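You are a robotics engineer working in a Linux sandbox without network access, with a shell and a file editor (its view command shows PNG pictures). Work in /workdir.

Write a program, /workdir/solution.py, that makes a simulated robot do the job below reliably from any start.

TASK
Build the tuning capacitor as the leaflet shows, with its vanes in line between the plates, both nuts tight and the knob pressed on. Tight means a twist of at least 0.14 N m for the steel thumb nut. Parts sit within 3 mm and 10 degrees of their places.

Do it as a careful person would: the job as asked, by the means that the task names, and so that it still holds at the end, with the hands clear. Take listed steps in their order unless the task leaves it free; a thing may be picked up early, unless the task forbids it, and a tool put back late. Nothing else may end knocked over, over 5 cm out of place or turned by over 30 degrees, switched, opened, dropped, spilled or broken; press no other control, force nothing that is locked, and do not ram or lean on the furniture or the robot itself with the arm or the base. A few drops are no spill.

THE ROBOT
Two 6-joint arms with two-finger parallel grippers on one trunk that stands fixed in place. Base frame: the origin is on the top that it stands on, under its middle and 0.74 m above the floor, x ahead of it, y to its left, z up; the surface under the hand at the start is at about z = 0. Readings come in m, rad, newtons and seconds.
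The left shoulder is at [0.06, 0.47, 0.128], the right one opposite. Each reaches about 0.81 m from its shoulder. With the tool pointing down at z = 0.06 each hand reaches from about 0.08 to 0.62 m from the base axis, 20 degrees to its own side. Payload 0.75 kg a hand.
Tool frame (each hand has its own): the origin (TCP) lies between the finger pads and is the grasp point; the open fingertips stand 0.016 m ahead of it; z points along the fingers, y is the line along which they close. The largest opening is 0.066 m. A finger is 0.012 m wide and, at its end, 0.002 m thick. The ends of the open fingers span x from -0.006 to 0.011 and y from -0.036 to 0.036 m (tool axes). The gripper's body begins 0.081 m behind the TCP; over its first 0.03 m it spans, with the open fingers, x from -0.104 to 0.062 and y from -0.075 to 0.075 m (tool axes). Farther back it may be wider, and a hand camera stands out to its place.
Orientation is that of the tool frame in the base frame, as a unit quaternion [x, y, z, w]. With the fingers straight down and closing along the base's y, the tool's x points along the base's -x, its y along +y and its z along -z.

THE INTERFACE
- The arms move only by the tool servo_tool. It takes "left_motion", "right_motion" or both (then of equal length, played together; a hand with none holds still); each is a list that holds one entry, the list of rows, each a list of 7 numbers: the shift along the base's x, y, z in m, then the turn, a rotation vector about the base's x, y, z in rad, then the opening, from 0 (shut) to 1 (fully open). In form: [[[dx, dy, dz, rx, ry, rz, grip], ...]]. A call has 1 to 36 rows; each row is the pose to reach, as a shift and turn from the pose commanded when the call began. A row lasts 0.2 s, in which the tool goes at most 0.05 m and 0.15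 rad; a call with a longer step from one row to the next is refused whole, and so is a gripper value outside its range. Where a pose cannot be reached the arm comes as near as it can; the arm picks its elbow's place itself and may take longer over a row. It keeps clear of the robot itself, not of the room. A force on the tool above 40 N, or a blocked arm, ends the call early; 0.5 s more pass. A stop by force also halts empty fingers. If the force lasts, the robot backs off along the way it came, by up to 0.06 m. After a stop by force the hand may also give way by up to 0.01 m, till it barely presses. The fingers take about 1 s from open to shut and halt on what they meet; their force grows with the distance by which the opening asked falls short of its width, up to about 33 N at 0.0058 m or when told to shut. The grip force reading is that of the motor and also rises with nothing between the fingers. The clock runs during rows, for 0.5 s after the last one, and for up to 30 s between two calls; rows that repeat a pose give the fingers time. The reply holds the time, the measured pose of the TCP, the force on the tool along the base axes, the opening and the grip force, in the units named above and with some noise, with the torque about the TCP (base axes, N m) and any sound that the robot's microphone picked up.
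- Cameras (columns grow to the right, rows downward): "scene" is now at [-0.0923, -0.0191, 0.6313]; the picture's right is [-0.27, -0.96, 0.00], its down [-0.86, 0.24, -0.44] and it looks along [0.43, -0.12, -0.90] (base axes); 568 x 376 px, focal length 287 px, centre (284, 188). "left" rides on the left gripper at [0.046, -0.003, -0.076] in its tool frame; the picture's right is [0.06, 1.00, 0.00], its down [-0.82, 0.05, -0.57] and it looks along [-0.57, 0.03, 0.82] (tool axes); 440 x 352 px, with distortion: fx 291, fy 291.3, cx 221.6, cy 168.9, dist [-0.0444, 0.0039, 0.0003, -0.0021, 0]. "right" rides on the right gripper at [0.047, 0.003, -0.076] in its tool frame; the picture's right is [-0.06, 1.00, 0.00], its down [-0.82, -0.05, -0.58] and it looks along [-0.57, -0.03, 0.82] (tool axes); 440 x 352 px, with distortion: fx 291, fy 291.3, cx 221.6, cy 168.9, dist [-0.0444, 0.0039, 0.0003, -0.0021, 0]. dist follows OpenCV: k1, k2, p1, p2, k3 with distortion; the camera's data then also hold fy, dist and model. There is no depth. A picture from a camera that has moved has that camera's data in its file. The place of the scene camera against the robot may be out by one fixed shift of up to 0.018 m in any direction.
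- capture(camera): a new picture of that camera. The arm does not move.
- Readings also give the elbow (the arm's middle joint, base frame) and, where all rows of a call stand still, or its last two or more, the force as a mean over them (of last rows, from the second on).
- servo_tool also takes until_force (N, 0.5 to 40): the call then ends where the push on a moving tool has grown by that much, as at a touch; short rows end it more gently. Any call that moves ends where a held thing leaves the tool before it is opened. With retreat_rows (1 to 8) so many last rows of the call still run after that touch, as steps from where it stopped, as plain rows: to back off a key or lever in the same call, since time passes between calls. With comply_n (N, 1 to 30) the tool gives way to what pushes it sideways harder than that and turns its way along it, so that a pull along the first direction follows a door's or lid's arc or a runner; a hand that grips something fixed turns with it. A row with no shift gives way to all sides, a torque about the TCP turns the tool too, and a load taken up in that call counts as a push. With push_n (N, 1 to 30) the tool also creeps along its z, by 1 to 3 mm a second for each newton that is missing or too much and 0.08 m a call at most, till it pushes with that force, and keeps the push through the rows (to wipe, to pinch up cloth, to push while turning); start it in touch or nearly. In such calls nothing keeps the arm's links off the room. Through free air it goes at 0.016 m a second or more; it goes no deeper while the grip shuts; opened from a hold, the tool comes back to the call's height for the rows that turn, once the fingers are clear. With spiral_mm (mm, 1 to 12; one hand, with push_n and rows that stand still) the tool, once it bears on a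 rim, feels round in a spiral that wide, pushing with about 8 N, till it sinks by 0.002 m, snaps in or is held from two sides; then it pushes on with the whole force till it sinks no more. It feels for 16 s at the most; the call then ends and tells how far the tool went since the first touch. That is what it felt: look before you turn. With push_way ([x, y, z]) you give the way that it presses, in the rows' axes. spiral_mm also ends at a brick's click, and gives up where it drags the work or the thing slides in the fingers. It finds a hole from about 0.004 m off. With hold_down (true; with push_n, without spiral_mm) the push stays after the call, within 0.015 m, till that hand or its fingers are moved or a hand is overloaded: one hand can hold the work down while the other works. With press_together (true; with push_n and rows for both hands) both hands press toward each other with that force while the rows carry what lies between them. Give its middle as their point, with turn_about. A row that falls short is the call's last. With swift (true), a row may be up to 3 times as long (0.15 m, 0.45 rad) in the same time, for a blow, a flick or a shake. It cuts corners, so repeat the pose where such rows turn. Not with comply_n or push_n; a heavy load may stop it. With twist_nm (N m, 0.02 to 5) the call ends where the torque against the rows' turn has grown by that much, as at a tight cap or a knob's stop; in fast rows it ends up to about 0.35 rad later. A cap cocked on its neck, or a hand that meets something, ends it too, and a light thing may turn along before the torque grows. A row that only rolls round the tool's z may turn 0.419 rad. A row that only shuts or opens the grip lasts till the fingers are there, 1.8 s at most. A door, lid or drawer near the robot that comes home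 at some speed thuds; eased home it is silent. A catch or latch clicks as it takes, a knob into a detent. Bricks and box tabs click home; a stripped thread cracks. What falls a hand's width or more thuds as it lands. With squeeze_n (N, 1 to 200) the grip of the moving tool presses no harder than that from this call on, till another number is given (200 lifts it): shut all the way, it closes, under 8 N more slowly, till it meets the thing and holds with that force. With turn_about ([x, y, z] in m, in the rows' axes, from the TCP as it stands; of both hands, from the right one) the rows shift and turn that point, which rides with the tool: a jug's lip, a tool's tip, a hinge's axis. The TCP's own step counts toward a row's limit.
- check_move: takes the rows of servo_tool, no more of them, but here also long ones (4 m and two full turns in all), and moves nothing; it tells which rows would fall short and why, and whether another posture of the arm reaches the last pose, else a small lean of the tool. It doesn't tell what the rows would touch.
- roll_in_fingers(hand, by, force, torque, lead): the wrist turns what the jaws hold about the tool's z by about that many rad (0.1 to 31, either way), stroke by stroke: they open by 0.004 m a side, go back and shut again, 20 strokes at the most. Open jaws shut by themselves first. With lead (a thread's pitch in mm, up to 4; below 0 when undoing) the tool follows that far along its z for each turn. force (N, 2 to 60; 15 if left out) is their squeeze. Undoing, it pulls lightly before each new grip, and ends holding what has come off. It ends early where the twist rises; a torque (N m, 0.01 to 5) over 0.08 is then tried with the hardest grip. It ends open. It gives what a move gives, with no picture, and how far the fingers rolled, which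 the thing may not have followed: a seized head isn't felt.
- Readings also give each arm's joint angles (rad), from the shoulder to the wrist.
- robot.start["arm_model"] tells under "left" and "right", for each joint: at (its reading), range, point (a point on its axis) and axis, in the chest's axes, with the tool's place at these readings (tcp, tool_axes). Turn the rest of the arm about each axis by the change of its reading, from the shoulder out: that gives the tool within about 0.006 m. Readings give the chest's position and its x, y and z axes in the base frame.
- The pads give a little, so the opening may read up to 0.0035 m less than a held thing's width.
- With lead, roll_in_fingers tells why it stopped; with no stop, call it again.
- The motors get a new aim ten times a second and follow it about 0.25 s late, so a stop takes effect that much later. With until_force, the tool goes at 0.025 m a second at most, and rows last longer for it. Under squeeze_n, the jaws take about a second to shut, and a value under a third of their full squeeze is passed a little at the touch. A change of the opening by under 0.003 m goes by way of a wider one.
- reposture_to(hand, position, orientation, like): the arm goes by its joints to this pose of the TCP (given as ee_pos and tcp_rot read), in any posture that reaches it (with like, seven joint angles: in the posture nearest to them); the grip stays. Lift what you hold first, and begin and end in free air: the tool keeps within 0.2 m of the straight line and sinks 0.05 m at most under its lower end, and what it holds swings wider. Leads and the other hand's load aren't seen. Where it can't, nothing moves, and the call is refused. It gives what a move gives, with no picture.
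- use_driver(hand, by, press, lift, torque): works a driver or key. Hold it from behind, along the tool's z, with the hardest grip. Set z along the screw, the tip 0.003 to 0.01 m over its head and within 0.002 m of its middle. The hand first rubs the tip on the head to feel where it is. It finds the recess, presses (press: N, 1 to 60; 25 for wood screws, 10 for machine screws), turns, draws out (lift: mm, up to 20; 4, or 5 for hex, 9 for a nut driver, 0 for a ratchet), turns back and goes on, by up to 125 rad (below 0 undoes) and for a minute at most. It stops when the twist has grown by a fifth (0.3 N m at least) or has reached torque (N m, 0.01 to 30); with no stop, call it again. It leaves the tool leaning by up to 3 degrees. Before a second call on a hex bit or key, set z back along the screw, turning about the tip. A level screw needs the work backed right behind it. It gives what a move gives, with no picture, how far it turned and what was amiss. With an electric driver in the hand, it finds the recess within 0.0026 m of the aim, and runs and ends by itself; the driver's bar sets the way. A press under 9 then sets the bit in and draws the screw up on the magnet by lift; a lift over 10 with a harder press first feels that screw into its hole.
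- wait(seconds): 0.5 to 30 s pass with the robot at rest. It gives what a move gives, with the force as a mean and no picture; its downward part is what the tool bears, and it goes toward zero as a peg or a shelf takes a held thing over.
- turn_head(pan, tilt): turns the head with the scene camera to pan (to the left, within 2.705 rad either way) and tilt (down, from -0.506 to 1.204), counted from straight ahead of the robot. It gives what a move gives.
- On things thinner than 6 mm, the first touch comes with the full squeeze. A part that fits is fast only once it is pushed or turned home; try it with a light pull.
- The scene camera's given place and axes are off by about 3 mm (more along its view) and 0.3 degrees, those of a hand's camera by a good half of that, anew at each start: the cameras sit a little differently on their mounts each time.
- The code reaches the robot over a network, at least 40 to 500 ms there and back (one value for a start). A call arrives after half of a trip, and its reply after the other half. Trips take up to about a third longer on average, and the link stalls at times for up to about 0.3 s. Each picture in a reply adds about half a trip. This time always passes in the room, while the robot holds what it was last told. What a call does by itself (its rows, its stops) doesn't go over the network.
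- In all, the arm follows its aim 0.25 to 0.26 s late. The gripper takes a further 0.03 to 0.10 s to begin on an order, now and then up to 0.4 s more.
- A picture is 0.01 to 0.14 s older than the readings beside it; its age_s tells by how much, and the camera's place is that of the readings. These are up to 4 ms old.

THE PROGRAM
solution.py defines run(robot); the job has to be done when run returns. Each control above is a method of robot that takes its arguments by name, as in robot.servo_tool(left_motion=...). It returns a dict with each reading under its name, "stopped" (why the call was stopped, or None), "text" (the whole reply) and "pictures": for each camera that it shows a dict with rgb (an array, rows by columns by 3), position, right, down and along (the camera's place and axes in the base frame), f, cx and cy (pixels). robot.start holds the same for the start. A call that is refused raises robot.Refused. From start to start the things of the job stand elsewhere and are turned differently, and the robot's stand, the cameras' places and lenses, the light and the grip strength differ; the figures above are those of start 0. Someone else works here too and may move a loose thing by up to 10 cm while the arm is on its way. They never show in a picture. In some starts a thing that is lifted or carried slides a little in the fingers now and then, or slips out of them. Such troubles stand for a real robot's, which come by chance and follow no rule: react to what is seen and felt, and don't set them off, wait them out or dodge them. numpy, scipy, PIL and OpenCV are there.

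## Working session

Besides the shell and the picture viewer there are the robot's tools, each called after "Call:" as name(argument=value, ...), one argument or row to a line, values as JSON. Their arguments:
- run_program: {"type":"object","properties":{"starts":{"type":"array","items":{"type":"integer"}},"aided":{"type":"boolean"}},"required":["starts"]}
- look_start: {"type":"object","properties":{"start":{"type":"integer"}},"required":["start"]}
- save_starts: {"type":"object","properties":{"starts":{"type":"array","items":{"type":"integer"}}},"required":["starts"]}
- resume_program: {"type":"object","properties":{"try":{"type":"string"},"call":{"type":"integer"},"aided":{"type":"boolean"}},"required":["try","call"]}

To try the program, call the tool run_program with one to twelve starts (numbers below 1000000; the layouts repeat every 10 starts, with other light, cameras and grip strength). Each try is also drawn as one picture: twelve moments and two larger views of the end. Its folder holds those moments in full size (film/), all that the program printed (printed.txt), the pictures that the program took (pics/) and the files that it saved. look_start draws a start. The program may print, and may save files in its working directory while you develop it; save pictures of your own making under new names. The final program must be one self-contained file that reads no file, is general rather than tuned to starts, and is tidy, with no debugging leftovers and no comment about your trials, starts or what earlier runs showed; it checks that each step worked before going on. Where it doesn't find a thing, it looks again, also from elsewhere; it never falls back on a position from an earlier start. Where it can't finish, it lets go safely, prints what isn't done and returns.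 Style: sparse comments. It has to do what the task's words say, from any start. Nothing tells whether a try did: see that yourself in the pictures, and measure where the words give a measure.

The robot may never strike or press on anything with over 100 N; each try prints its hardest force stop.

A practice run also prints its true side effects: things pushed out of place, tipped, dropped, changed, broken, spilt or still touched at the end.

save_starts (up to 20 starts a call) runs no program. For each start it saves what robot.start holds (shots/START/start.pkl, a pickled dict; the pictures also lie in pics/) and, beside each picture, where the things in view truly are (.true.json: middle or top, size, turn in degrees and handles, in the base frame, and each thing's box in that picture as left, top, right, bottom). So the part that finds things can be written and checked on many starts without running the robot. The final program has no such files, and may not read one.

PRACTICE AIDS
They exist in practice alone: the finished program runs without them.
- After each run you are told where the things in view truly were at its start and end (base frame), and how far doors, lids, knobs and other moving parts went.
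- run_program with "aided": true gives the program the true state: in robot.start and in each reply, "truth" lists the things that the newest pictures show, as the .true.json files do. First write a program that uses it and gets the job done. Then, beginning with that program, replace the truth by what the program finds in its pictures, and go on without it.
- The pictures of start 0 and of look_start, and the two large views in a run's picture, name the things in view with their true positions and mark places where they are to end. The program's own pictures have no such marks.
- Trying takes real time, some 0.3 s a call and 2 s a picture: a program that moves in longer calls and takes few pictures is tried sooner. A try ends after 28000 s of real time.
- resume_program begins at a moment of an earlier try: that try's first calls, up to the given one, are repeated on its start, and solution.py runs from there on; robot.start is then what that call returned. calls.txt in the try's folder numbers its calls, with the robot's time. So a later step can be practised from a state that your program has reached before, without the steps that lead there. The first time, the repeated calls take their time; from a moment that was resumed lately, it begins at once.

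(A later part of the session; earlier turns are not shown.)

Call:
run_program(
  starts=[32,33,34,35,36,37,38,39,40,41,44,46],
)

```text
start 32: the program ran to its end; ended at 1801 s after 1064 calls; force stops 0; side effects: none; picture: runs/018_start32/film.png
truly, at the start (base frame, m): square shaft middle [0.329, -0.192, 0.068], turned -90.0 degrees; fixed plate middle [0.099, 0.144, 0.02], turned -90.0 degrees; brass sleeve middle [0.045, -0.208, 0.007], turned -85.0 degrees; brass sleeve middle [0.025, -0.252, 0.007], turned 171.0 degrees; fixed plate middle [0.179, 0.144, 0.02], turned -90.0 degrees; brass sleeve middle [-0.018, -0.205, 0.007], turned -175.0 degrees; brass sleeve middle [0.045, -0.287, 0.007], turned 61.0 degrees; fixed plate middle [0.259, 0.144, 0.02], turned -90.0 degrees; brass sleeve middle [0.087, -0.167, 0.016], turned -137.0 degrees; fixed plate middle [0.339, 0.144, 0.02], turned -90.0 degrees; brass sleeve middle [-0.037, -0.294, 0.007], turned 71.0 degrees; brass sleeve middle [0.351, -0.331, 0.016], turned 120.0 degrees; copper vane middle [0.109, -0.302, 0.017], turned -90.0 degrees; copper vane middle [0.197, -0.302, 0.017], turned -90.0 degrees; copper vane middle [0.285, -0.302, 0.017], turned -90.0 degrees; white end plate middle [0.322, -0.064, 0.022], turned -90.0 degrees
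truly, at the end (base frame, m): square shaft middle [0.173, -0.066, 0.074], turned 180.0 degrees; fixed plate middle [0.208, -0.065, 0.04], turned -90.0 degrees; fixed plate middle [0.207, -0.067, 0.072], turned -90.0 degrees; fixed plate middle [0.208, -0.066, 0.056], turned -90.0 degrees; fixed plate middle [0.207, -0.067, 0.088], turned -90.0 degrees; brass sleeve middle [0.201, -0.123, 0.064], turned -6.0 degrees; brass sleeve middle [0.201, -0.122, 0.048], turned -113.0 degrees; copper vane middle [0.191, -0.066, 0.054], turned -90.0 degrees; copper vane middle [0.192, -0.066, 0.086], turned -90.0 degrees; copper vane middle [0.191, -0.067, 0.07], turned -90.0 degrees; white end plate middle [0.191, -0.066, 0.106], turned -90.0 degrees; steel thumb nut middle [0.201, -0.01, 0.116], turned 165.0 degrees; steel thumb nut middle [0.201, -0.122, 0.116], turned 95.0 degrees; tuning knob middle [0.174, -0.067, 0.127], turned -68.0 degrees; orange t-shirt middle [0.278, 0.398, 0.051], its own corners (two of the hem, then the upper outer ends) [[0.279, 0.484, 0.001], [0.25, 0.446, 0.002], [0.187, 0.32, 0.001], [0.207, 0.464, 0.001]], the middle of its top edge [0.241, 0.344, 0.077], 11% lying open; green t-shirt middle [0.329, -0.518, 0.042], its own corners (two of the hem, then the upper outer ends) [[0.293, -0.397, 0.002], [0.195, -0.551, 0.011], [0.266, -0.576, 0.011], [0.343, -0.464, 0.001]], the middle of its top edge [0.277, -0.623, 0.008], 12% lying open
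3  0.   -0.09  0.14 -3.5  -0.01] in foot [-16.44  -0.6  116.84]
[1049 1777s]    move z 138.0 miss [ 0.02 -0.62  0.2   4.94 -0.36  3.55] F [0.2 2.3 4.6]
[1050 1777s]   held v275 0.85 w33.3 at [ 2.39 -0.1  19.25] by [ 0.04  0.02 -0.09 -0.54 -1.42 -0.01] in foot [-17.02  -0.99 109.33]
[1051 1779s]    bear 8 z 135.8 F [-1.2 -5.5  1.9]
[1052 1781s]    bear 11 z 134.9 F [-0.9 -3.  10.6]
[1053 1783s] !! servo_tool None ['heard: snap']
[1053 1783s]    bear 14 z 133.9 F [ 0.5  4.1 18.8]
[1054 1785s]    bear 10 z 133.9 F [-0.3 -1.3 10.8]
[1055 1786s]    bear 0 z 134.2 F [-1.1 -0.1 -3.4]
[1056 1788s]    jaws 44.3 force 0.0
[1060 1792s]   cal v276 True 0.84 n123 cost 0.2 top moved [-0.28 -0.14 -0.04] 
[1060 1792s]   INSPECT v276 0.90 n80 [ 0.18 -0.61 -0.08  7.02 -0.23  0.  ]
[1060 1792s] STEP 20 line
[1060 1792s] CHECKPOINT 1060
[1063 1795s]   cal v277 True 0.83 n129 cost 0.4 top moved [ 0.   -0.11 -0.04] 
[1063 1795s]   NOTE VANES v277 0.98 n64 0.0
BUILT
real 4577.064556598663 cpu 209.606570796
---------------------------------------------------------------------------------------------------------------------------------------------------------------------------------------------------------------------------------------------------------------------------------------------------------------------------------------------------------------------------------------------------------------------------------------------------------------------------------------------------------------------------------------------------------------------------------------------------------------------------------------------------------------------------------------------------------------------------------------------------------------------------------------------------------------------------------------------------------------------------------------------------------------------------------------------------------------------------------------------------------------------------------------------------------------------------------------------------------------------------------------------------------------------------------------------------------------------------------------------------------------------------------------------------------------------------------------------------------------------------------------------------------------------------------------------------------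---------------------------------------------------------------------------------------------------

start 33: the program ran to its end; ended at 1630 s after 1087 calls; force stops 0; side effects: none; picture: runs/018_start33/film.png
truly, at the start (base frame, m): square shaft middle [0.329, -0.192, 0.068], turned -90.0 degrees; fixed plate middle [0.099, 0.144, 0.02], turned -90.0 degrees; brass sleeve middle [0.171, 0.042, 0.016], turned -89.0 degrees; brass sleeve middle [0.237, -0.384, 0.007], turned -133.0 degrees; fixed plate middle [0.179, 0.144, 0.02], turned -90.0 degrees; brass sleeve middle [-0.031, 0.1, 0.007], turned -94.0 degrees; brass sleeve middle [0.372, -0.155, 0.016], turned 138.0 degrees; fixed plate middle [0.259, 0.144, 0.02], turned -90.0 degrees; brass sleeve middle [0.325, -0.221, 0.016], turned -3.0 degrees; brass sleeve middle [0.108, -0.211, 0.016], turned -135.0 degrees; fixed plate middle [0.339, 0.144, 0.02], turned -90.0 degrees; brass sleeve middle [0.016, -0.182, 0.007], turned -66.0 degrees; brass sleeve middle [0.378, -0.249, 0.016], turned 103.0 degrees; copper vane middle [0.109, -0.302, 0.017], turned -90.0 degrees; copper vane middle [0.197, -0.302, 0.017], turned -90.0 degrees; copper vane middle [0.285, -0.302, 0.017], turned -90.0 degrees
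truly, at the end (base frame, m): square shaft middle [0.174, -0.064, 0.074], turned 180.0 degrees; fixed plate middle [0.208, -0.064, 0.04], turned -90.0 degrees; fixed plate middle [0.209, -0.065, 0.056], turned -90.0 degrees; brass sleeve middle [0.202, -0.009, 0.096], turned -66.0 degrees; fixed plate middle [0.208, -0.065, 0.072], turned -90.0 degrees; brass sleeve middle [0.202, -0.12, 0.048], turned 157.0 degrees; fixed plate middle [0.209, -0.065, 0.088], turned -90.0 degrees; brass sleeve middle [0.202, -0.12, 0.064], turned -68.0 degrees; copper vane middle [0.192, -0.064, 0.054], turned -90.0 degrees; copper vane middle [0.193, -0.064, 0.07], turned -90.0 degrees; copper vane middle [0.193, -0.065, 0.086], turned -90.0 degrees; white end plate middle [0.192, -0.065, 0.106], turned -90.0 degrees; steel thumb nut middle [0.202, -0.008, 0.116], turned -22.0 degrees; steel thumb nut middle [0.202, -0.12, 0.116], turned -124.0 degrees; tuning knob middle [0.175, -0.064, 0.127], turned -67.0 degrees; orange t-shirt middle [0.278, 0.398, 0.051], its own corners (two of the hem, then the upper outer ends) [[0.279, 0.484, 0.001], [0.25, 0.446, 0.002], [0.187, 0.32, 0.001], [0.208, 0.464, 0.001]], the middle of its top edge [0.241, 0.344, 0.077], 11% lying open
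 held v272 0.93 w32.2 at [-0.5   0.03 21.09] by [ 0.   -0.    0.02  0.19 -0.07  0.01] in foot [-16.44   0.34 121.45]
[1073 1610s]    move z 138.8 miss [ 0.44 -0.6  -0.53  2.52 -0.21 -0.22] F [0.9 1.6 4.1]
[1074 1610s]   held v273 0.89 w32.2 at [-0.51  0.01 21.08] by [-0.02 -0.02 -0.    0.74 -0.3   0.02] in foot [-16.57  -0.17 108.73]
[1075 1612s]    bear 8 z 137.6 F [ 1.1  2.2 11. ]
[1076 1614s] !! servo_tool None ['heard: snap']
[1076 1614s]    bear 11 z 136.3 F [ 1.6  4.  15.5]
[1077 1615s]    bear 10 z 136.3 F [-1.  -3.1 12.5]
[1078 1617s]    bear 0 z 136.4 F [1.7 5.8 1.4]
[1079 1618s]    jaws 44.2 force 0.1
[1083 1622s]   cal v274 True 0.85 n124 cost 0.1 top moved [ 0.13 -0.18 -0.02] 
[1083 1622s]   INSPECT v274 0.88 n80 [ 0.51 -0.27  0.27  5.73  7.97  0.  ]
[1083 1622s] STEP 20 line
[1083 1622s] CHECKPOINT 1083
[1086 1624s]   cal v275 True 0.84 n129 cost 2.3 top moved [-0.21 -0.2  -0.04] 
[1086 1624s]   NOTE VANES v275 0.98 n64 -0.0
BUILT
real 4395.834773302078 cpu 184.158859454
---------------------------------------------------------------------------------------------------------------------------------------------------------------------------------------------------------------------------------------------------------------------------------------------------------------------------------------------------------------------------------------------------------------------------------------------------------------------------------------------------------------------------------------------------------------------------------------------------------------------------------------------------------------------------------------------------------------------------------------------------------------------------------------------------------------------------------------------------------------------------------------------------------------------------------------------------------------------------------------------------------------------------------------------------------------------------------------------------------------------------------------------------------------------------------------------------------------------------------------------------------------------------------------------------------------------------------------------------------------------------------------------------------------------------------------------------------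---------------------------------------------------------------------------------------------------

start 34: the program ran to its end; ended at 1840 s after 1206 calls; force stops 0; side effects: none; picture: runs/018_start34/film.png
truly, at the start (base frame, m): square shaft middle [0.329, -0.192, 0.068], turned -90.0 degrees; fixed plate middle [0.099, 0.144, 0.02], turned -90.0 degrees; brass sleeve middle [0.187, -0.439, 0.007], turned -146.0 degrees; brass sleeve middle [0.049, -0.219, 0.007], turned -91.0 degrees; fixed plate middle [0.179, 0.144, 0.02], turned -90.0 degrees; brass sleeve middle [0.341, -0.255, 0.016], turned -33.0 degrees; brass sleeve middle [0.357, -0.341, 0.016], turned 109.0 degrees; fixed plate middle [0.259, 0.144, 0.02], turned -90.0 degrees; brass sleeve middle [0.396, -0.307, 0.007], turned 150.0 degrees; brass sleeve middle [0.028, -0.304, 0.007], turned 96.0 degrees; fixed plate middle [0.339, 0.144, 0.02], turned -90.0 degrees; brass sleeve middle [0.04, -0.247, 0.007], turned 174.0 degrees; copper vane middle [0.109, -0.302, 0.017], turned -90.0 degrees; copper vane middle [0.197, -0.302, 0.017], turned -90.0 degrees; copper vane middle [0.285, -0.302, 0.017], turned -90.0 degrees; white end plate middle [0.322, -0.064, 0.022], turned -90.0 degrees
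truly, at the end (base frame, m): square shaft middle [0.174, -0.065, 0.074], turned 180.0 degrees; fixed plate middle [0.209, -0.066, 0.04], turned -90.0 degrees; fixed plate middle [0.209, -0.066, 0.056], turned -90.0 degrees; brass sleeve middle [0.202, -0.122, 0.048], turned -22.0 degrees; fixed plate middle [0.208, -0.066, 0.072], turned -90.0 degrees; brass sleeve middle [0.201, -0.121, 0.096], turned 22.0 degrees; fixed plate middle [0.208, -0.065, 0.088], turned -90.0 degrees; copper vane middle [0.192, -0.065, 0.054], turned -90.0 degrees; copper vane middle [0.192, -0.065, 0.086], turned -90.0 degrees; copper vane middle [0.192, -0.065, 0.07], turned -90.0 degrees; white end plate middle [0.193, -0.066, 0.106], turned -91.0 degrees; steel thumb nut middle [0.202, -0.009, 0.116], turned -139.0 degrees; steel thumb nut middle [0.201, -0.121, 0.116], turned 168.0 degrees; tuning knob middle [0.175, -0.065, 0.127], turned -77.0 degrees; orange t-shirt middle [0.278, 0.398, 0.051], its own corners (two of the hem, then the upper outer ends) [[0.279, 0.484, 0.001], [0.25, 0.446, 0.002], [0.187, 0.32, 0.001], [0.208, 0.464, 0.001]], the middle of its top edge [0.241, 0.344, 0.077], 11% lying open; green t-shirt middle [0.328, -0.518, 0.042], its own corners (two of the hem, then the upper outer ends) [[0.292, -0.397, 0.002], [0.195, -0.551, 0.011], [0.265, -0.576, 0.011], [0.342, -0.465, 0.001]], the middle of its top edge [0.277, -0.623, 0.008], 12% lying open
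.2  13.08  0.  ]
[1189 1812s] STEP 20 line
[1189 1812s] CHECKPOINT 1189
[1192 1815s]   cal v311 True 0.85 n131 cost 2.1 top moved [-0.25  0.03 -0.03] 
[1192 1815s]   NOTE VANES v311 0.98 n63 10.8
[1192 1815s] NOTE regrip [0. 0. 0. 0. 0. 0.]
[1194 1821s]    settle n=0 miss 0.96 dz 0.5
[1196 1824s]    settle n=1 miss 0.56 dz -0.8
[1197 1825s]    jaws 34.4 force 33.3
[1198 1825s]   held v312 0.87 w34.4 at [ 1.08 -0.1  20.71] by [-0.91 -0.1   0.17  0.71  6.17 -0.01] in foot [-15.47   0.24 107.12]
[1199 1827s]    roll 0.19 -> q6 0.229 aim 0.233 M [ 0.24 -0.04  0.06] F [ -2.4 -10.   -1.3] w 34.4 [169.43 -63.24 136.45]
[1200 1827s]   held v313 0.89 w34.4 at [ 1.07 -0.09 20.78] by [-0.01  0.01  0.07  1.27 -0.23 -0.  ] in foot [-15.94   0.28 107.14]
[1200 1827s]   NOTE VANES v313 1.00 n12 None
[1201 1828s]    jaws 43.4 force 0.1
[1205 1834s]   cal v314 True 0.87 n130 cost 3.2 top moved [0.25 0.09 0.02] 
[1205 1834s]   NOTE VANES v314 0.98 n64 0.4
BUILT
real 5009.842941761017 cpu 246.311918632
---------------------------------------------------------------------------------------------------------------------------------------------------------------------------------------------------------------------------------------------------------------------------------------------------------------------------------------------------------------------------------------------------------------------------------------------------------------------------------------------------------------------------------------------------------------------------------------------------------------------------------------------------------------------------------------------------------------------------------------------------------------------------------------------------------------------------------------------------------------------------------------------------------------------------------------------------------------------------------------------------------------------------------------------------------------------------------------------------------------------------------------------------------------------------------------------------------------------------------------------------------------------------------------------------------------------------------------------------------------------------------------------------------------------------------------------------------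---------------------------------------------------------------------------------------------------

start 35: the program ran to its end; ended at 1980 s after 1082 calls; force stops 0; side effects: none; picture: runs/018_start35/film.png
truly, at the start (base frame, m): square shaft middle [0.329, -0.192, 0.068], turned -90.0 degrees; fixed plate middle [0.099, 0.144, 0.02], turned -90.0 degrees; brass sleeve middle [-0.002, -0.295, 0.007], turned 46.0 degrees; fixed plate middle [0.179, 0.144, 0.02], turned -90.0 degrees; brass sleeve middle [0.388, -0.328, 0.007], turned 171.0 degrees; brass sleeve middle [0.04, -0.237, 0.007], turned -136.0 degrees; fixed plate middle [0.259, 0.144, 0.02], turned -90.0 degrees; brass sleeve middle [0.041, -0.272, 0.007], turned -90.0 degrees; fixed plate middle [0.339, 0.144, 0.02], turned -90.0 degrees; copper vane middle [0.109, -0.302, 0.017], turned -90.0 degrees; copper vane middle [0.197, -0.302, 0.017], turned -90.0 degrees; copper vane middle [0.285, -0.302, 0.017], turned -90.0 degrees; white end plate middle [0.322, -0.064, 0.022], turned -90.0 degrees; steel thumb nut middle [0.095, 0.006, 0.016], turned -90.0 degrees; steel thumb nut middle [0.095, -0.054, 0.016], turned -90.0 degrees; tuning knob middle [0.103, -0.127, 0.021], turned 84.0 degrees
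truly, at the end (base frame, m): square shaft middle [0.174, -0.064, 0.074], turned 180.0 degrees; fixed plate middle [0.208, -0.065, 0.04], turned -90.0 degrees; fixed plate middle [0.208, -0.064, 0.056], turned -90.0 degrees; fixed plate middle [0.208, -0.065, 0.072], turned -90.0 degrees; brass sleeve middle [0.201, -0.12, 0.096], turned 37.0 degrees; brass sleeve middle [0.202, -0.12, 0.048], turned -113.0 degrees; fixed plate middle [0.208, -0.064, 0.088], turned -90.0 degrees; copper vane middle [0.192, -0.064, 0.054], turned -90.0 degrees; copper vane middle [0.192, -0.064, 0.07], turned -90.0 degrees; copper vane middle [0.192, -0.064, 0.086], turned -90.0 degrees; white end plate middle [0.192, -0.064, 0.106], turned -90.0 degrees; steel thumb nut middle [0.202, -0.008, 0.116], turned -174.0 degrees; steel thumb nut middle [0.201, -0.12, 0.116], turned 6.0 degrees; tuning knob middle [0.175, -0.064, 0.127], turned -97.0 degrees; orange t-shirt middle [0.278, 0.398, 0.051], its own corners (two of the hem, then the upper outer ends) [[0.279, 0.484, 0.001], [0.25, 0.446, 0.002], [0.187, 0.32, 0.001], [0.208, 0.464, 0.001]], the middle of its top edge [0.241, 0.344, 0.077], 11% lying open; green t-shirt middle [0.328, -0.518, 0.042], its own corners (two of the hem, then the upper outer ends) [[0.292, -0.397, 0.002], [0.195, -0.551, 0.011], [0.265, -0.576, 0.011], [0.342, -0.465, 0.001]], the middle of its top edge [0.277, -0.623, 0.008], 12% lying open
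 held v278 0.82 w34.9 at [ 2.58 -0.16 19.83] by [ 0.05  0.01 -0.1  -0.14 -0.89 -0.  ] in foot [-16.44   0.39 118.38]
[1068 1955s]    move z 138.5 miss [ 0.75 -0.56  0.17  4.99 -1.58 -6.  ] F [2.6 4.5 6.1]
[1069 1955s]   held v279 0.80 w34.9 at [ 2.6  -0.14 19.75] by [ 0.02  0.02 -0.08 -0.67 -0.83 -0.01] in foot [-16.52  -0.17 109.26]
[1070 1958s]    bear 8 z 136.3 F [-0.6 -0.3  6. ]
[1071 1960s] !! servo_tool None ['heard: snap']
[1071 1960s]    bear 11 z 135.4 F [-0.5 -3.6 13.1]
[1072 1961s]    bear 10 z 135.1 F [-1.9 -7.2  8.1]
[1073 1963s]    bear 0 z 135.0 F [0.9 2.9 0.7]
[1074 1965s]    jaws 43.5 force 0.1
[1078 1970s]   cal v280 True 0.88 n124 cost 0.8 top moved [-0.5  -0.64 -0.05] 
[1078 1970s]   INSPECT v280 0.88 n80 [-0.49 -0.2  -0.17  4.33 -7.64 -0.  ]
[1078 1970s] STEP 20 line
[1078 1970s] CHECKPOINT 1078
[1081 1973s]   cal v281 True 0.85 n124 cost 2.4 top moved [ 0.21  0.18 -0.02] 
[1081 1973s]   NOTE VANES v281 1.00 n64 -0.2
BUILT
real 4804.204046726227 cpu 199.536771874
---------------------------------------------------------------------------------------------------------------------------------------------------------------------------------------------------------------------------------------------------------------------------------------------------------------------------------------------------------------------------------------------------------------------------------------------------------------------------------------------------------------------------------------------------------------------------------------------------------------------------------------------------------------------------------------------------------------------------------------------------------------------------------------------------------------------------------------------------------------------------------------------------------------------------------------------------------------------------------------------------------------------------------------------------------------------------------------------------------------------------------------------------------------------------------------------------------------------------------------------------------------------------------------------------------------------------------------------------------------------------------------------------------------------------------------------------------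---------------------------------------------------------------------------------------------------

start 36: the program ran to its end; ended at 1754 s after 1086 calls; force stops 0; side effects: none; picture: runs/018_start36/film.png
truly, at the start (base frame, m): square shaft middle [0.329, -0.192, 0.068], turned -90.0 degrees; fixed plate middle [0.099, 0.144, 0.02], turned -90.0 degrees; brass sleeve middle [0.362, -0.167, 0.016], turned -97.0 degrees; brass sleeve middle [0.155, -0.195, 0.016], turned 67.0 degrees; fixed plate middle [0.179, 0.144, 0.02], turned -90.0 degrees; brass sleeve middle [0.4, -0.238, 0.007], turned -94.0 degrees; brass sleeve middle [0.277, -0.216, 0.016], turned 79.0 degrees; fixed plate middle [0.259, 0.144, 0.02], turned -90.0 degrees; brass sleeve middle [0.376, -0.321, 0.016], turned 87.0 degrees; brass sleeve middle [0.339, -0.315, 0.016], turned -54.0 degrees; fixed plate middle [0.339, 0.144, 0.02], turned -90.0 degrees; brass sleeve middle [0.094, 0.044, 0.016], turned -151.0 degrees; brass sleeve middle [0.047, -0.142, 0.007], turned 101.0 degrees; copper vane middle [0.109, -0.302, 0.017], turned -90.0 degrees; copper vane middle [0.197, -0.302, 0.017], turned -90.0 degrees; copper vane middle [0.285, -0.302, 0.017], turned -90.0 degrees
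truly, at the end (base frame, m): square shaft middle [0.174, -0.066, 0.074], turned 180.0 degrees; fixed plate middle [0.208, -0.067, 0.04], turned -90.0 degrees; fixed plate middle [0.207, -0.067, 0.056], turned -90.0 degrees; brass sleeve middle [0.201, -0.122, 0.08], turned -66.0 degrees; fixed plate middle [0.207, -0.065, 0.072], turned -90.0 degrees; brass sleeve middle [0.201, -0.122, 0.048], turned -67.0 degrees; brass sleeve middle [0.202, -0.122, 0.064], turned 111.0 degrees; fixed plate middle [0.208, -0.066, 0.088], turned -90.0 degrees; copper vane middle [0.192, -0.066, 0.054], turned -90.0 degrees; copper vane middle [0.192, -0.066, 0.07], turned -90.0 degrees; copper vane middle [0.192, -0.066, 0.086], turned -90.0 degrees; white end plate middle [0.192, -0.066, 0.106], turned -91.0 degrees; steel thumb nut middle [0.201, -0.01, 0.116], turned 160.0 degrees; steel thumb nut middle [0.201, -0.122, 0.116], turned -120.0 degrees; tuning knob middle [0.174, -0.066, 0.127], turned -70.0 degrees; orange t-shirt middle [0.278, 0.398, 0.051], its own corners (two of the hem, then the upper outer ends) [[0.279, 0.484, 0.001], [0.25, 0.446, 0.002], [0.187, 0.32, 0.001], [0.207, 0.464, 0.001]], the middle of its top edge [0.241, 0.344, 0.077], 11% lying open
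y [ 0.03 -0.02 -0.04  1.05 -0.13  0.01] in foot [-16.6    0.65 120.03]
[1071 1731s]    move z 140.6 miss [ 0.25  0.23  2.04  8.63 -3.41 -2.2 ] F [2.1 1.9 5.7]
[1072 1731s]   held v279 0.93 w33.4 at [ 1.98 -0.03 20.74] by [ 0.04 -0.01 -0.04  0.78  0.57  0.  ] in foot [-16.84   0.27 110.84]
[1073 1733s]    bear 8 z 137.3 F [1.7 0.7 5.3]
[1074 1735s]    bear 11 z 136.8 F [ 0.2 -0.7 10.2]
[1075 1736s] !! servo_tool None ['heard: snap']
[1075 1736s]    bear 14 z 135.0 F [-0.6  0.9 14.1]
[1076 1738s]    bear 10 z 135.0 F [-1.5 -6.8  7.5]
[1077 1740s]    bear 0 z 135.1 F [1.1 5.5 0.1]
[1078 1741s]    jaws 44.7 force 0.2
[1082 1746s]   cal v280 True 0.86 n127 cost 0.2 top moved [-0.23  0.24  0.02] 
[1082 1746s]   INSPECT v280 0.84 n80 [ 0.44 -0.49  0.52  7.8   5.25  0.  ]
[1082 1746s] STEP 20 line
[1082 1746s] CHECKPOINT 1082
[1085 1748s]   cal v281 True 0.83 n129 cost 0.2 top moved [0.07 0.03 0.03] 
[1085 1748s]   NOTE VANES v281 0.97 n64 -0.3
BUILT
real 4739.9705584049225 cpu 196.383603712
---------------------------------------------------------------------------------------------------------------------------------------------------------------------------------------------------------------------------------------------------------------------------------------------------------------------------------------------------------------------------------------------------------------------------------------------------------------------------------------------------------------------------------------------------------------------------------------------------------------------------------------------------------------------------------------------------------------------------------------------------------------------------------------------------------------------------------------------------------------------------------------------------------------------------------------------------------------------------------------------------------------------------------------------------------------------------------------------------------------------------------------------------------------------------------------------------------------------------------------------------------------------------------------------------------------------------------------------------------------------------------------------------------------------------------------------------------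---------------------------------------------------------------------------------------------------

start 37: the program ran to its end; ended at 1982 s after 1361 calls; force stops 1, the hardest at 47 N; side effects: none; picture: runs/018_start37/film.png
truly, at the start (base frame, m): square shaft middle [0.329, -0.192, 0.068], turned -90.0 degrees; fixed plate middle [0.099, 0.144, 0.02], turned -90.0 degrees; brass sleeve middle [0.314, 0.026, 0.016], turned 162.0 degrees; brass sleeve middle [0.125, -0.233, 0.016], turned -96.0 degrees; fixed plate middle [0.179, 0.144, 0.02], turned -90.0 degrees; brass sleeve middle [0.396, -0.036, 0.006], turned -79.0 degrees; brass sleeve middle [0.237, -0.196, 0.016], turned 99.0 degrees; fixed plate middle [0.259, 0.144, 0.02], turned -90.0 degrees; brass sleeve middle [0.274, -0.173, 0.016], turned -30.0 degrees; brass sleeve middle [0.231, -0.443, 0.007], turned 78.0 degrees; fixed plate middle [0.339, 0.144, 0.02], turned -90.0 degrees; brass sleeve middle [0.336, -0.281, 0.016], turned -21.0 degrees; brass sleeve middle [0.042, -0.101, 0.007], turned -45.0 degrees; copper vane middle [0.109, -0.302, 0.017], turned -90.0 degrees; copper vane middle [0.197, -0.302, 0.017], turned -90.0 degrees; copper vane middle [0.285, -0.302, 0.017], turned -90.0 degrees
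truly, at the end (base frame, m): square shaft middle [0.174, -0.065, 0.074], turned 179.0 degrees; fixed plate middle [0.208, -0.065, 0.04], turned -90.0 degrees; fixed plate middle [0.207, -0.065, 0.056], turned -91.0 degrees; brass sleeve middle [0.202, -0.009, 0.096], turned 33.0 degrees; fixed plate middle [0.208, -0.065, 0.072], turned -90.0 degrees; fixed plate middle [0.207, -0.065, 0.088], turned -90.0 degrees; brass sleeve middle [0.201, -0.12, 0.048], turned 155.0 degrees; copper vane middle [0.192, -0.065, 0.054], turned -91.0 degrees; copper vane middle [0.192, -0.065, 0.07], turned -91.0 degrees; copper vane middle [0.192, -0.065, 0.086], turned -91.0 degrees; white end plate middle [0.191, -0.065, 0.106], turned -90.0 degrees; steel thumb nut middle [0.201, -0.009, 0.116], turned 53.0 degrees; steel thumb nut middle [0.201, -0.121, 0.116], turned -134.0 degrees; tuning knob middle [0.174, -0.064, 0.127], turned -62.0 degrees; orange t-shirt middle [0.278, 0.398, 0.051], its own corners (two of the hem, then the upper outer ends) [[0.279, 0.484, 0.001], [0.25, 0.446, 0.002], [0.187, 0.32, 0.001], [0.207, 0.464, 0.001]], the middle of its top edge [0.241, 0.344, 0.077], 11% lying open; green t-shirt middle [0.327, -0.519, 0.041], its own corners (two of the hem, then the upper outer ends) [[0.294, -0.395, 0.003], [0.189, -0.558, 0.011], [0.266, -0.58, 0.01], [0.341, -0.465, 0.001]], the middle of its top edge [0.279, -0.626, 0.008], 13% lying open
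v314 0.85 w33.0 at [ 1.06  0.05 20.44] by [-0.14  0.   -0.1   0.39 -2.88  0.  ] in foot [-16.5   -0.63 116.72]
[1347 1963s]    move z 139.8 miss [ 0.8  -0.08  0.94  2.54 -2.82  2.52] F [0.3 3.  5.9]
[1348 1963s]   held v315 0.92 w33.1 at [ 1.06  0.04 20.37] by [ 0.01 -0.01 -0.07  0.7  -1.64  0.01] in foot [-16.2    0.13 110.11]
[1349 1965s]    bear 8 z 137.2 F [-0.4 -2.9  3.3]
[1350 1966s] !! servo_tool None ['heard: snap']
[1350 1966s]    bear 11 z 135.9 F [-2.1 -5.8  9.2]
[1351 1968s]    bear 10 z 135.9 F [-3.4 -7.1  8. ]
[1352 1969s]    bear 0 z 136.0 F [ -3.6 -10.7  -7.8]
[1353 1970s]    jaws 44.3 force 0.0
[1357 1974s]   cal v316 True 0.81 n125 cost 0.1 top moved [-0.05 -0.15 -0.03] 
[1357 1974s]   INSPECT v316 0.82 n80 [ 0.5  -0.13 -0.12 -2.36  5.02 -0.  ]
[1357 1974s] STEP 20 line
[1357 1974s] CHECKPOINT 1357
[1360 1976s]   cal v317 True 0.84 n126 cost 0.2 top moved [ 0.03 -0.06 -0.03] 
[1360 1976s]   NOTE VANES v317 1.00 n64 -0.4
BUILT
real 5376.980351686478 cpu 264.841315265
---------------------------------------------------------------------------------------------------------------------------------------------------------------------------------------------------------------------------------------------------------------------------------------------------------------------------------------------------------------------------------------------------------------------------------------------------------------------------------------------------------------------------------------------------------------------------------------------------------------------------------------------------------------------------------------------------------------------------------------------------------------------------------------------------------------------------------------------------------------------------------------------------------------------------------------------------------------------------------------------------------------------------------------------------------------------------------------------------------------------------------------------------------------------------------------------------------------------------------------------------------------------------------------------------------------------------------------------------------------------------------------------------------------------------------------------------------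---------------------------------------------------------------------------------------------------

start 38: the program ran to its end; ended at 1898 s after 1074 calls; force stops 0; side effects: none; picture: runs/018_start38/film.png
truly, at the start (base frame, m): square shaft middle [0.329, -0.192, 0.068], turned -90.0 degrees; fixed plate middle [0.099, 0.144, 0.02], turned -90.0 degrees; brass sleeve middle [0.126, 0.055, 0.016], turned 69.0 degrees; brass sleeve middle [0.177, 0.046, 0.016], turned -122.0 degrees; fixed plate middle [0.179, 0.144, 0.02], turned -90.0 degrees; brass sleeve middle [0.275, 0.048, 0.016], turned -3.0 degrees; brass sleeve middle [-0.007, -0.076, 0.007], turned 8.0 degrees; fixed plate middle [0.259, 0.144, 0.02], turned -90.0 degrees; brass sleeve middle [0.307, 0.05, 0.016], turned -170.0 degrees; brass sleeve middle [0.319, -0.226, 0.016], turned -85.0 degrees; fixed plate middle [0.339, 0.144, 0.02], turned -90.0 degrees; brass sleeve middle [-0.008, -0.286, 0.007], turned -94.0 degrees; brass sleeve middle [0.133, -0.172, 0.016], turned 40.0 degrees; copper vane middle [0.11, -0.28, 0.017], turned -3.0 degrees; copper vane middle [0.197, -0.302, 0.017], turned -90.0 degrees; copper vane middle [0.285, -0.302, 0.017], turned -90.0 degrees
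truly, at the end (base frame, m): square shaft middle [0.174, -0.065, 0.074], turned 177.0 degrees; fixed plate middle [0.208, -0.066, 0.04], turned -90.0 degrees; fixed plate middle [0.209, -0.066, 0.056], turned -90.0 degrees; brass sleeve middle [0.202, -0.009, 0.096], turned 113.0 degrees; fixed plate middle [0.209, -0.066, 0.072], turned -90.0 degrees; brass sleeve middle [0.202, -0.121, 0.048], turned 113.0 degrees; fixed plate middle [0.208, -0.065, 0.088], turned -91.0 degrees; brass sleeve middle [0.201, -0.121, 0.064], turned -113.0 degrees; copper vane middle [0.192, -0.066, 0.054], turned -93.0 degrees; copper vane middle [0.192, -0.065, 0.07], turned -93.0 degrees; copper vane middle [0.192, -0.066, 0.086], turned -93.0 degrees; white end plate middle [0.192, -0.065, 0.106], turned -91.0 degrees; steel thumb nut middle [0.202, -0.009, 0.116], turned -167.0 degrees; steel thumb nut middle [0.201, -0.121, 0.116], turned -99.0 degrees; tuning knob middle [0.175, -0.065, 0.127], turned -65.0 degrees; orange t-shirt middle [0.278, 0.398, 0.051], its own corners (two of the hem, then the upper outer ends) [[0.279, 0.484, 0.001], [0.25, 0.446, 0.002], [0.187, 0.32, 0.001], [0.208, 0.464, 0.001]], the middle of its top edge [0.241, 0.344, 0.077], 11% lying open
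 -0.04 -0.05  1.71 -1.72  0.01] in foot [-16.13   0.83 120.14]
[1059 1873s]    move z 140.5 miss [ 1.01  0.58  1.72  2.04 -0.68 -0.16] F [0.8 1.6 5.2]
[1060 1873s]   held v271 0.93 w33.3 at [ 1.3   0.04 20.83] by [-0.02 -0.01 -0.04  1.03 -1.91  0.  ] in foot [-15.77   0.83 110.97]
[1061 1875s]    bear 8 z 137.4 F [-1.8 -4.1  0.4]
[1062 1877s]    bear 11 z 136.7 F [ 0.1  4.5 12.8]
[1063 1879s] !! servo_tool None ['heard: snap']
[1063 1879s]    bear 14 z 135.5 F [-1.8 -4.7 13.3]
[1064 1881s]    bear 10 z 135.4 F [-0.1  1.8 12.3]
[1065 1882s]    bear 0 z 135.4 F [ 2.5 12.2  5. ]
[1066 1884s]    jaws 43.9 force 0.0
[1070 1889s]   cal v272 True 0.85 n125 cost 0.1 top moved [-0.16 -0.26 -0.02] 
[1070 1889s]   INSPECT v272 0.88 n80 [ 0.59 -0.17  0.33 -0.56  8.2  -0.  ]
[1070 1889s] STEP 20 line
[1070 1889s] CHECKPOINT 1070
[1073 1892s]   cal v273 True 0.83 n127 cost 1.4 top moved [-0.05  0.21 -0.01] 
[1073 1892s]   NOTE VANES v273 1.00 n63 -2.3
BUILT
real 4925.719237327576 cpu 150.824722375
---------------------------------------------------------------------------------------------------------------------------------------------------------------------------------------------------------------------------------------------------------------------------------------------------------------------------------------------------------------------------------------------------------------------------------------------------------------------------------------------------------------------------------------------------------------------------------------------------------------------------------------------------------------------------------------------------------------------------------------------------------------------------------------------------------------------------------------------------------------------------------------------------------------------------------------------------------------------------------------------------------------------------------------------------------------------------------------------------------------------------------------------------------------------------------------------------------------------------------------------------------------------------------------------------------------------------------------------------------------------------------------------------------------------------------------------------------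---------------------------------------------------------------------------------------------------

start 39: the program ran to its end; ended at 1760 s after 1141 calls; force stops 0; side effects: none; picture: runs/018_start39/film.png
truly, at the start (base frame, m): square shaft middle [0.329, -0.192, 0.068], turned -90.0 degrees; fixed plate middle [0.099, 0.144, 0.02], turned -90.0 degrees; brass sleeve middle [0.232, -0.201, 0.016], turned 24.0 degrees; brass sleeve middle [0.042, -0.137, 0.007], turned -159.0 degrees; fixed plate middle [0.179, 0.144, 0.02], turned -90.0 degrees; brass sleeve middle [0.371, -0.263, 0.016], turned 45.0 degrees; brass sleeve middle [0.303, -0.234, 0.016], turned -127.0 degrees; fixed plate middle [0.259, 0.144, 0.02], turned -90.0 degrees; brass sleeve middle [0.04, -0.242, 0.007], turned -166.0 degrees; brass sleeve middle [-0.028, -0.111, 0.007], turned -7.0 degrees; fixed plate middle [0.339, 0.144, 0.02], turned -90.0 degrees; brass sleeve middle [0.044, -0.18, 0.007], turned 82.0 degrees; brass sleeve middle [0.367, -0.313, 0.016], turned -113.0 degrees; copper vane middle [0.109, -0.302, 0.017], turned -90.0 degrees; copper vane middle [0.197, -0.302, 0.017], turned -90.0 degrees; copper vane middle [0.285, -0.302, 0.017], turned -90.0 degrees
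truly, at the end (base frame, m): square shaft middle [0.174, -0.065, 0.074], turned 179.0 degrees; fixed plate middle [0.208, -0.065, 0.04], turned -91.0 degrees; fixed plate middle [0.209, -0.065, 0.056], turned -90.0 degrees; brass sleeve middle [0.201, -0.121, 0.064], turned -158.0 degrees; fixed plate middle [0.208, -0.065, 0.088], turned -90.0 degrees; fixed plate middle [0.209, -0.065, 0.072], turned -90.0 degrees; brass sleeve middle [0.201, -0.121, 0.048], turned 55.0 degrees; copper vane middle [0.192, -0.066, 0.054], turned -91.0 degrees; copper vane middle [0.192, -0.065, 0.07], turned -91.0 degrees; copper vane middle [0.192, -0.065, 0.086], turned -91.0 degrees; white end plate middle [0.192, -0.065, 0.106], turned -90.0 degrees; steel thumb nut middle [0.202, -0.009, 0.116], turned -175.0 degrees; steel thumb nut middle [0.202, -0.121, 0.116], turned -117.0 degrees; tuning knob middle [0.175, -0.065, 0.127], turned -63.0 degrees; orange t-shirt middle [0.278, 0.398, 0.051], its own corners (two of the hem, then the upper outer ends) [[0.279, 0.484, 0.001], [0.25, 0.446, 0.002], [0.187, 0.32, 0.001], [0.207, 0.464, 0.001]], the middle of its top edge [0.241, 0.344, 0.077], 11% lying open; green t-shirt middle [0.329, -0.518, 0.042], its own corners (two of the hem, then the upper outer ends) [[0.293, -0.397, 0.002], [0.195, -0.551, 0.011], [0.266, -0.576, 0.011], [0.343, -0.464, 0.001]], the middle of its top edge [0.277, -0.623, 0.008], 12% lying open
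 held v291 0.90 w33.3 at [ 0.78  0.12 20.32] by [-0.25 -0.    0.01 -0.03  0.03 -0.  ] in foot [-16.6    0.32 118.17]
[1127 1740s]    move z 139.6 miss [ 0.12  0.02  1.24  5.29 -0.24 -2.09] F [0.7 0.8 4.5]
[1128 1740s]   held v292 0.97 w33.3 at [ 0.76  0.11 20.34] by [-0.02 -0.01  0.02  0.64 -0.15  0.01] in foot [-16.72   0.22 110.06]
[1129 1742s]    bear 8 z 136.9 F [0.7 0.8 6.9]
[1130 1744s] !! servo_tool None ['heard: snap']
[1130 1744s]    bear 11 z 135.6 F [-0.5 -5.2  9.5]
[1131 1745s]    bear 10 z 135.6 F [-1.3 -4.6  9.6]
[1132 1747s]    bear 0 z 135.8 F [-0.1  1.3 -1.8]
[1133 1748s]    jaws 43.7 force 0.0
[1137 1752s]   cal v293 True 0.81 n124 cost 0.4 top moved [-0.52  0.03 -0.04] 
[1137 1752s]   INSPECT v293 0.81 n80 [ 0.45 -0.26 -0.31 -1.97  3.85 -0.  ]
[1137 1752s] STEP 20 line
[1137 1752s] CHECKPOINT 1137
[1140 1754s]   cal v294 True 0.73 n127 cost 0.1 top moved [ 0.04 -0.05 -0.02] 
[1140 1754s]   NOTE VANES v294 0.98 n64 -0.9
BUILT
real 4544.451075553894 cpu 278.186325207
---------------------------------------------------------------------------------------------------------------------------------------------------------------------------------------------------------------------------------------------------------------------------------------------------------------------------------------------------------------------------------------------------------------------------------------------------------------------------------------------------------------------------------------------------------------------------------------------------------------------------------------------------------------------------------------------------------------------------------------------------------------------------------------------------------------------------------------------------------------------------------------------------------------------------------------------------------------------------------------------------------------------------------------------------------------------------------------------------------------------------------------------------------------------------------------------------------------------------------------------------------------------------------------------------------------------------------------------------------------------------------------------------------------------------------------------------------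---------------------------------------------------------------------------------------------------

start 40: the program ran to its end; ended at 1538 s after 1018 calls; force stops 0; side effects: none; picture: runs/018_start40/film.png
truly, at the start (base frame, m): square shaft middle [0.329, -0.192, 0.068], turned -90.0 degrees; fixed plate middle [0.099, 0.144, 0.02], turned -90.0 degrees; brass sleeve middle [0.373, -0.145, 0.016], turned 88.0 degrees; brass sleeve middle [0.197, -0.206, 0.016], turned 6.0 degrees; fixed plate middle [0.179, 0.144, 0.02], turned -90.0 degrees; brass sleeve middle [0.238, 0.047, 0.016], turned -110.0 degrees; brass sleeve middle [0.04, -0.229, 0.007], turned -177.0 degrees; fixed plate middle [0.259, 0.144, 0.02], turned -90.0 degrees; brass sleeve middle [0.291, 0.027, 0.016], turned 149.0 degrees; brass sleeve middle [0.131, -0.217, 0.016], turned -119.0 degrees; fixed plate middle [0.339, 0.144, 0.02], turned -90.0 degrees; brass sleeve middle [0.23, -0.394, 0.007], turned -46.0 degrees; brass sleeve middle [-0.002, -0.282, 0.007], turned -113.0 degrees; copper vane middle [0.109, -0.302, 0.017], turned -90.0 degrees; copper vane middle [0.197, -0.302, 0.017], turned -90.0 degrees; copper vane middle [0.285, -0.302, 0.017], turned -90.0 degrees
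truly, at the end (base frame, m): square shaft middle [0.173, -0.066, 0.074], turned 179.0 degrees; fixed plate middle [0.207, -0.066, 0.04], turned -90.0 degrees; fixed plate middle [0.207, -0.066, 0.056], turned -90.0 degrees; fixed plate middle [0.207, -0.066, 0.072], turned -90.0 degrees; brass sleeve middle [0.201, -0.123, 0.048], turned 110.0 degrees; fixed plate middle [0.208, -0.066, 0.088], turned -90.0 degrees; copper vane middle [0.191, -0.067, 0.054], turned -91.0 degrees; copper vane middle [0.192, -0.066, 0.07], turned -91.0 degrees; copper vane middle [0.192, -0.067, 0.086], turned -91.0 degrees; white end plate middle [0.191, -0.066, 0.106], turned -90.0 degrees; steel thumb nut middle [0.201, -0.01, 0.116], turned 175.0 degrees; steel thumb nut middle [0.201, -0.122, 0.116], turned -100.0 degrees; tuning knob middle [0.174, -0.066, 0.127], turned -64.0 degrees; orange t-shirt middle [0.278, 0.398, 0.051], its own corners (two of the hem, then the upper outer ends) [[0.279, 0.484, 0.001], [0.25, 0.446, 0.002], [0.187, 0.32, 0.001], [0.207, 0.464, 0.001]], the middle of its top edge [0.241, 0.344, 0.077], 11% lying open; green t-shirt middle [0.329, -0.518, 0.042], its own corners (two of the hem, then the upper outer ends) [[0.293, -0.397, 0.002], [0.195, -0.551, 0.011], [0.266, -0.576, 0.011], [0.343, -0.464, 0.001]], the middle of its top edge [0.277, -0.623, 0.008], 12% lying open; capacitor foot middle [0.19, -0.066, 0.067], turned -90.0 degrees
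 held v268 0.89 w33.0 at [ 2.22  0.04 22.12] by [-0.05  0.03  0.03 -1.49 -1.71 -0.  ] in foot [-16.74  -0.5  118.97]
[1004 1518s]    move z 142.0 miss [ 0.12 -0.02  1.52  5.3  -1.76 -1.08] F [1.5 3.8 5.2]
[1005 1518s]   held v269 0.88 w32.7 at [ 2.2   0.06 22.12] by [-0.02  0.02  0.   -0.9  -0.82 -0.  ] in foot [-16.74  -0.39 110.17]
[1006 1520s]    bear 8 z 139.3 F [-0.3 -3.3  4.3]
[1007 1522s] !! servo_tool None ['heard: snap']
[1007 1522s]    bear 11 z 138.1 F [-1.3 -4.5  9.1]
[1008 1523s]    bear 10 z 137.8 F [-0.8 -3.5  9.9]
[1009 1525s]    bear 0 z 137.9 F [2.1 8.5 3.5]
[1010 1527s]    jaws 43.7 force 0.0
[1014 1530s]   cal v270 True 0.81 n126 cost 0.1 top moved [-0.25 -0.07 -0.01] 
[1014 1530s]   INSPECT v270 0.81 n80 [ 0.5  -0.39  0.32  2.08  3.74  0.  ]
[1014 1530s] STEP 20 line
[1014 1530s] CHECKPOINT 1014
[1017 1533s]   cal v271 True 0.81 n127 cost 0.5 top moved [ 0.11 -0.01  0.02] 
[1017 1533s]   NOTE VANES v271 0.98 n63 -0.7
BUILT
real 4482.338910341263 cpu 165.488949825
---------------------------------------------------------------------------------------------------------------------------------------------------------------------------------------------------------------------------------------------------------------------------------------------------------------------------------------------------------------------------------------------------------------------------------------------------------------------------------------------------------------------------------------------------------------------------------------------------------------------------------------------------------------------------------------------------------------------------------------------------------------------------------------------------------------------------------------------------------------------------------------------------------------------------------------------------------------------------------------------------------------------------------------------------------------------------------------------------------------------------------------------------------------------------------------------------------------------------------------------------------------------------------------------------------------------------------------------------------------------------------------------------------------------------------------------------------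---------------------------------------------------------------------------------------------------

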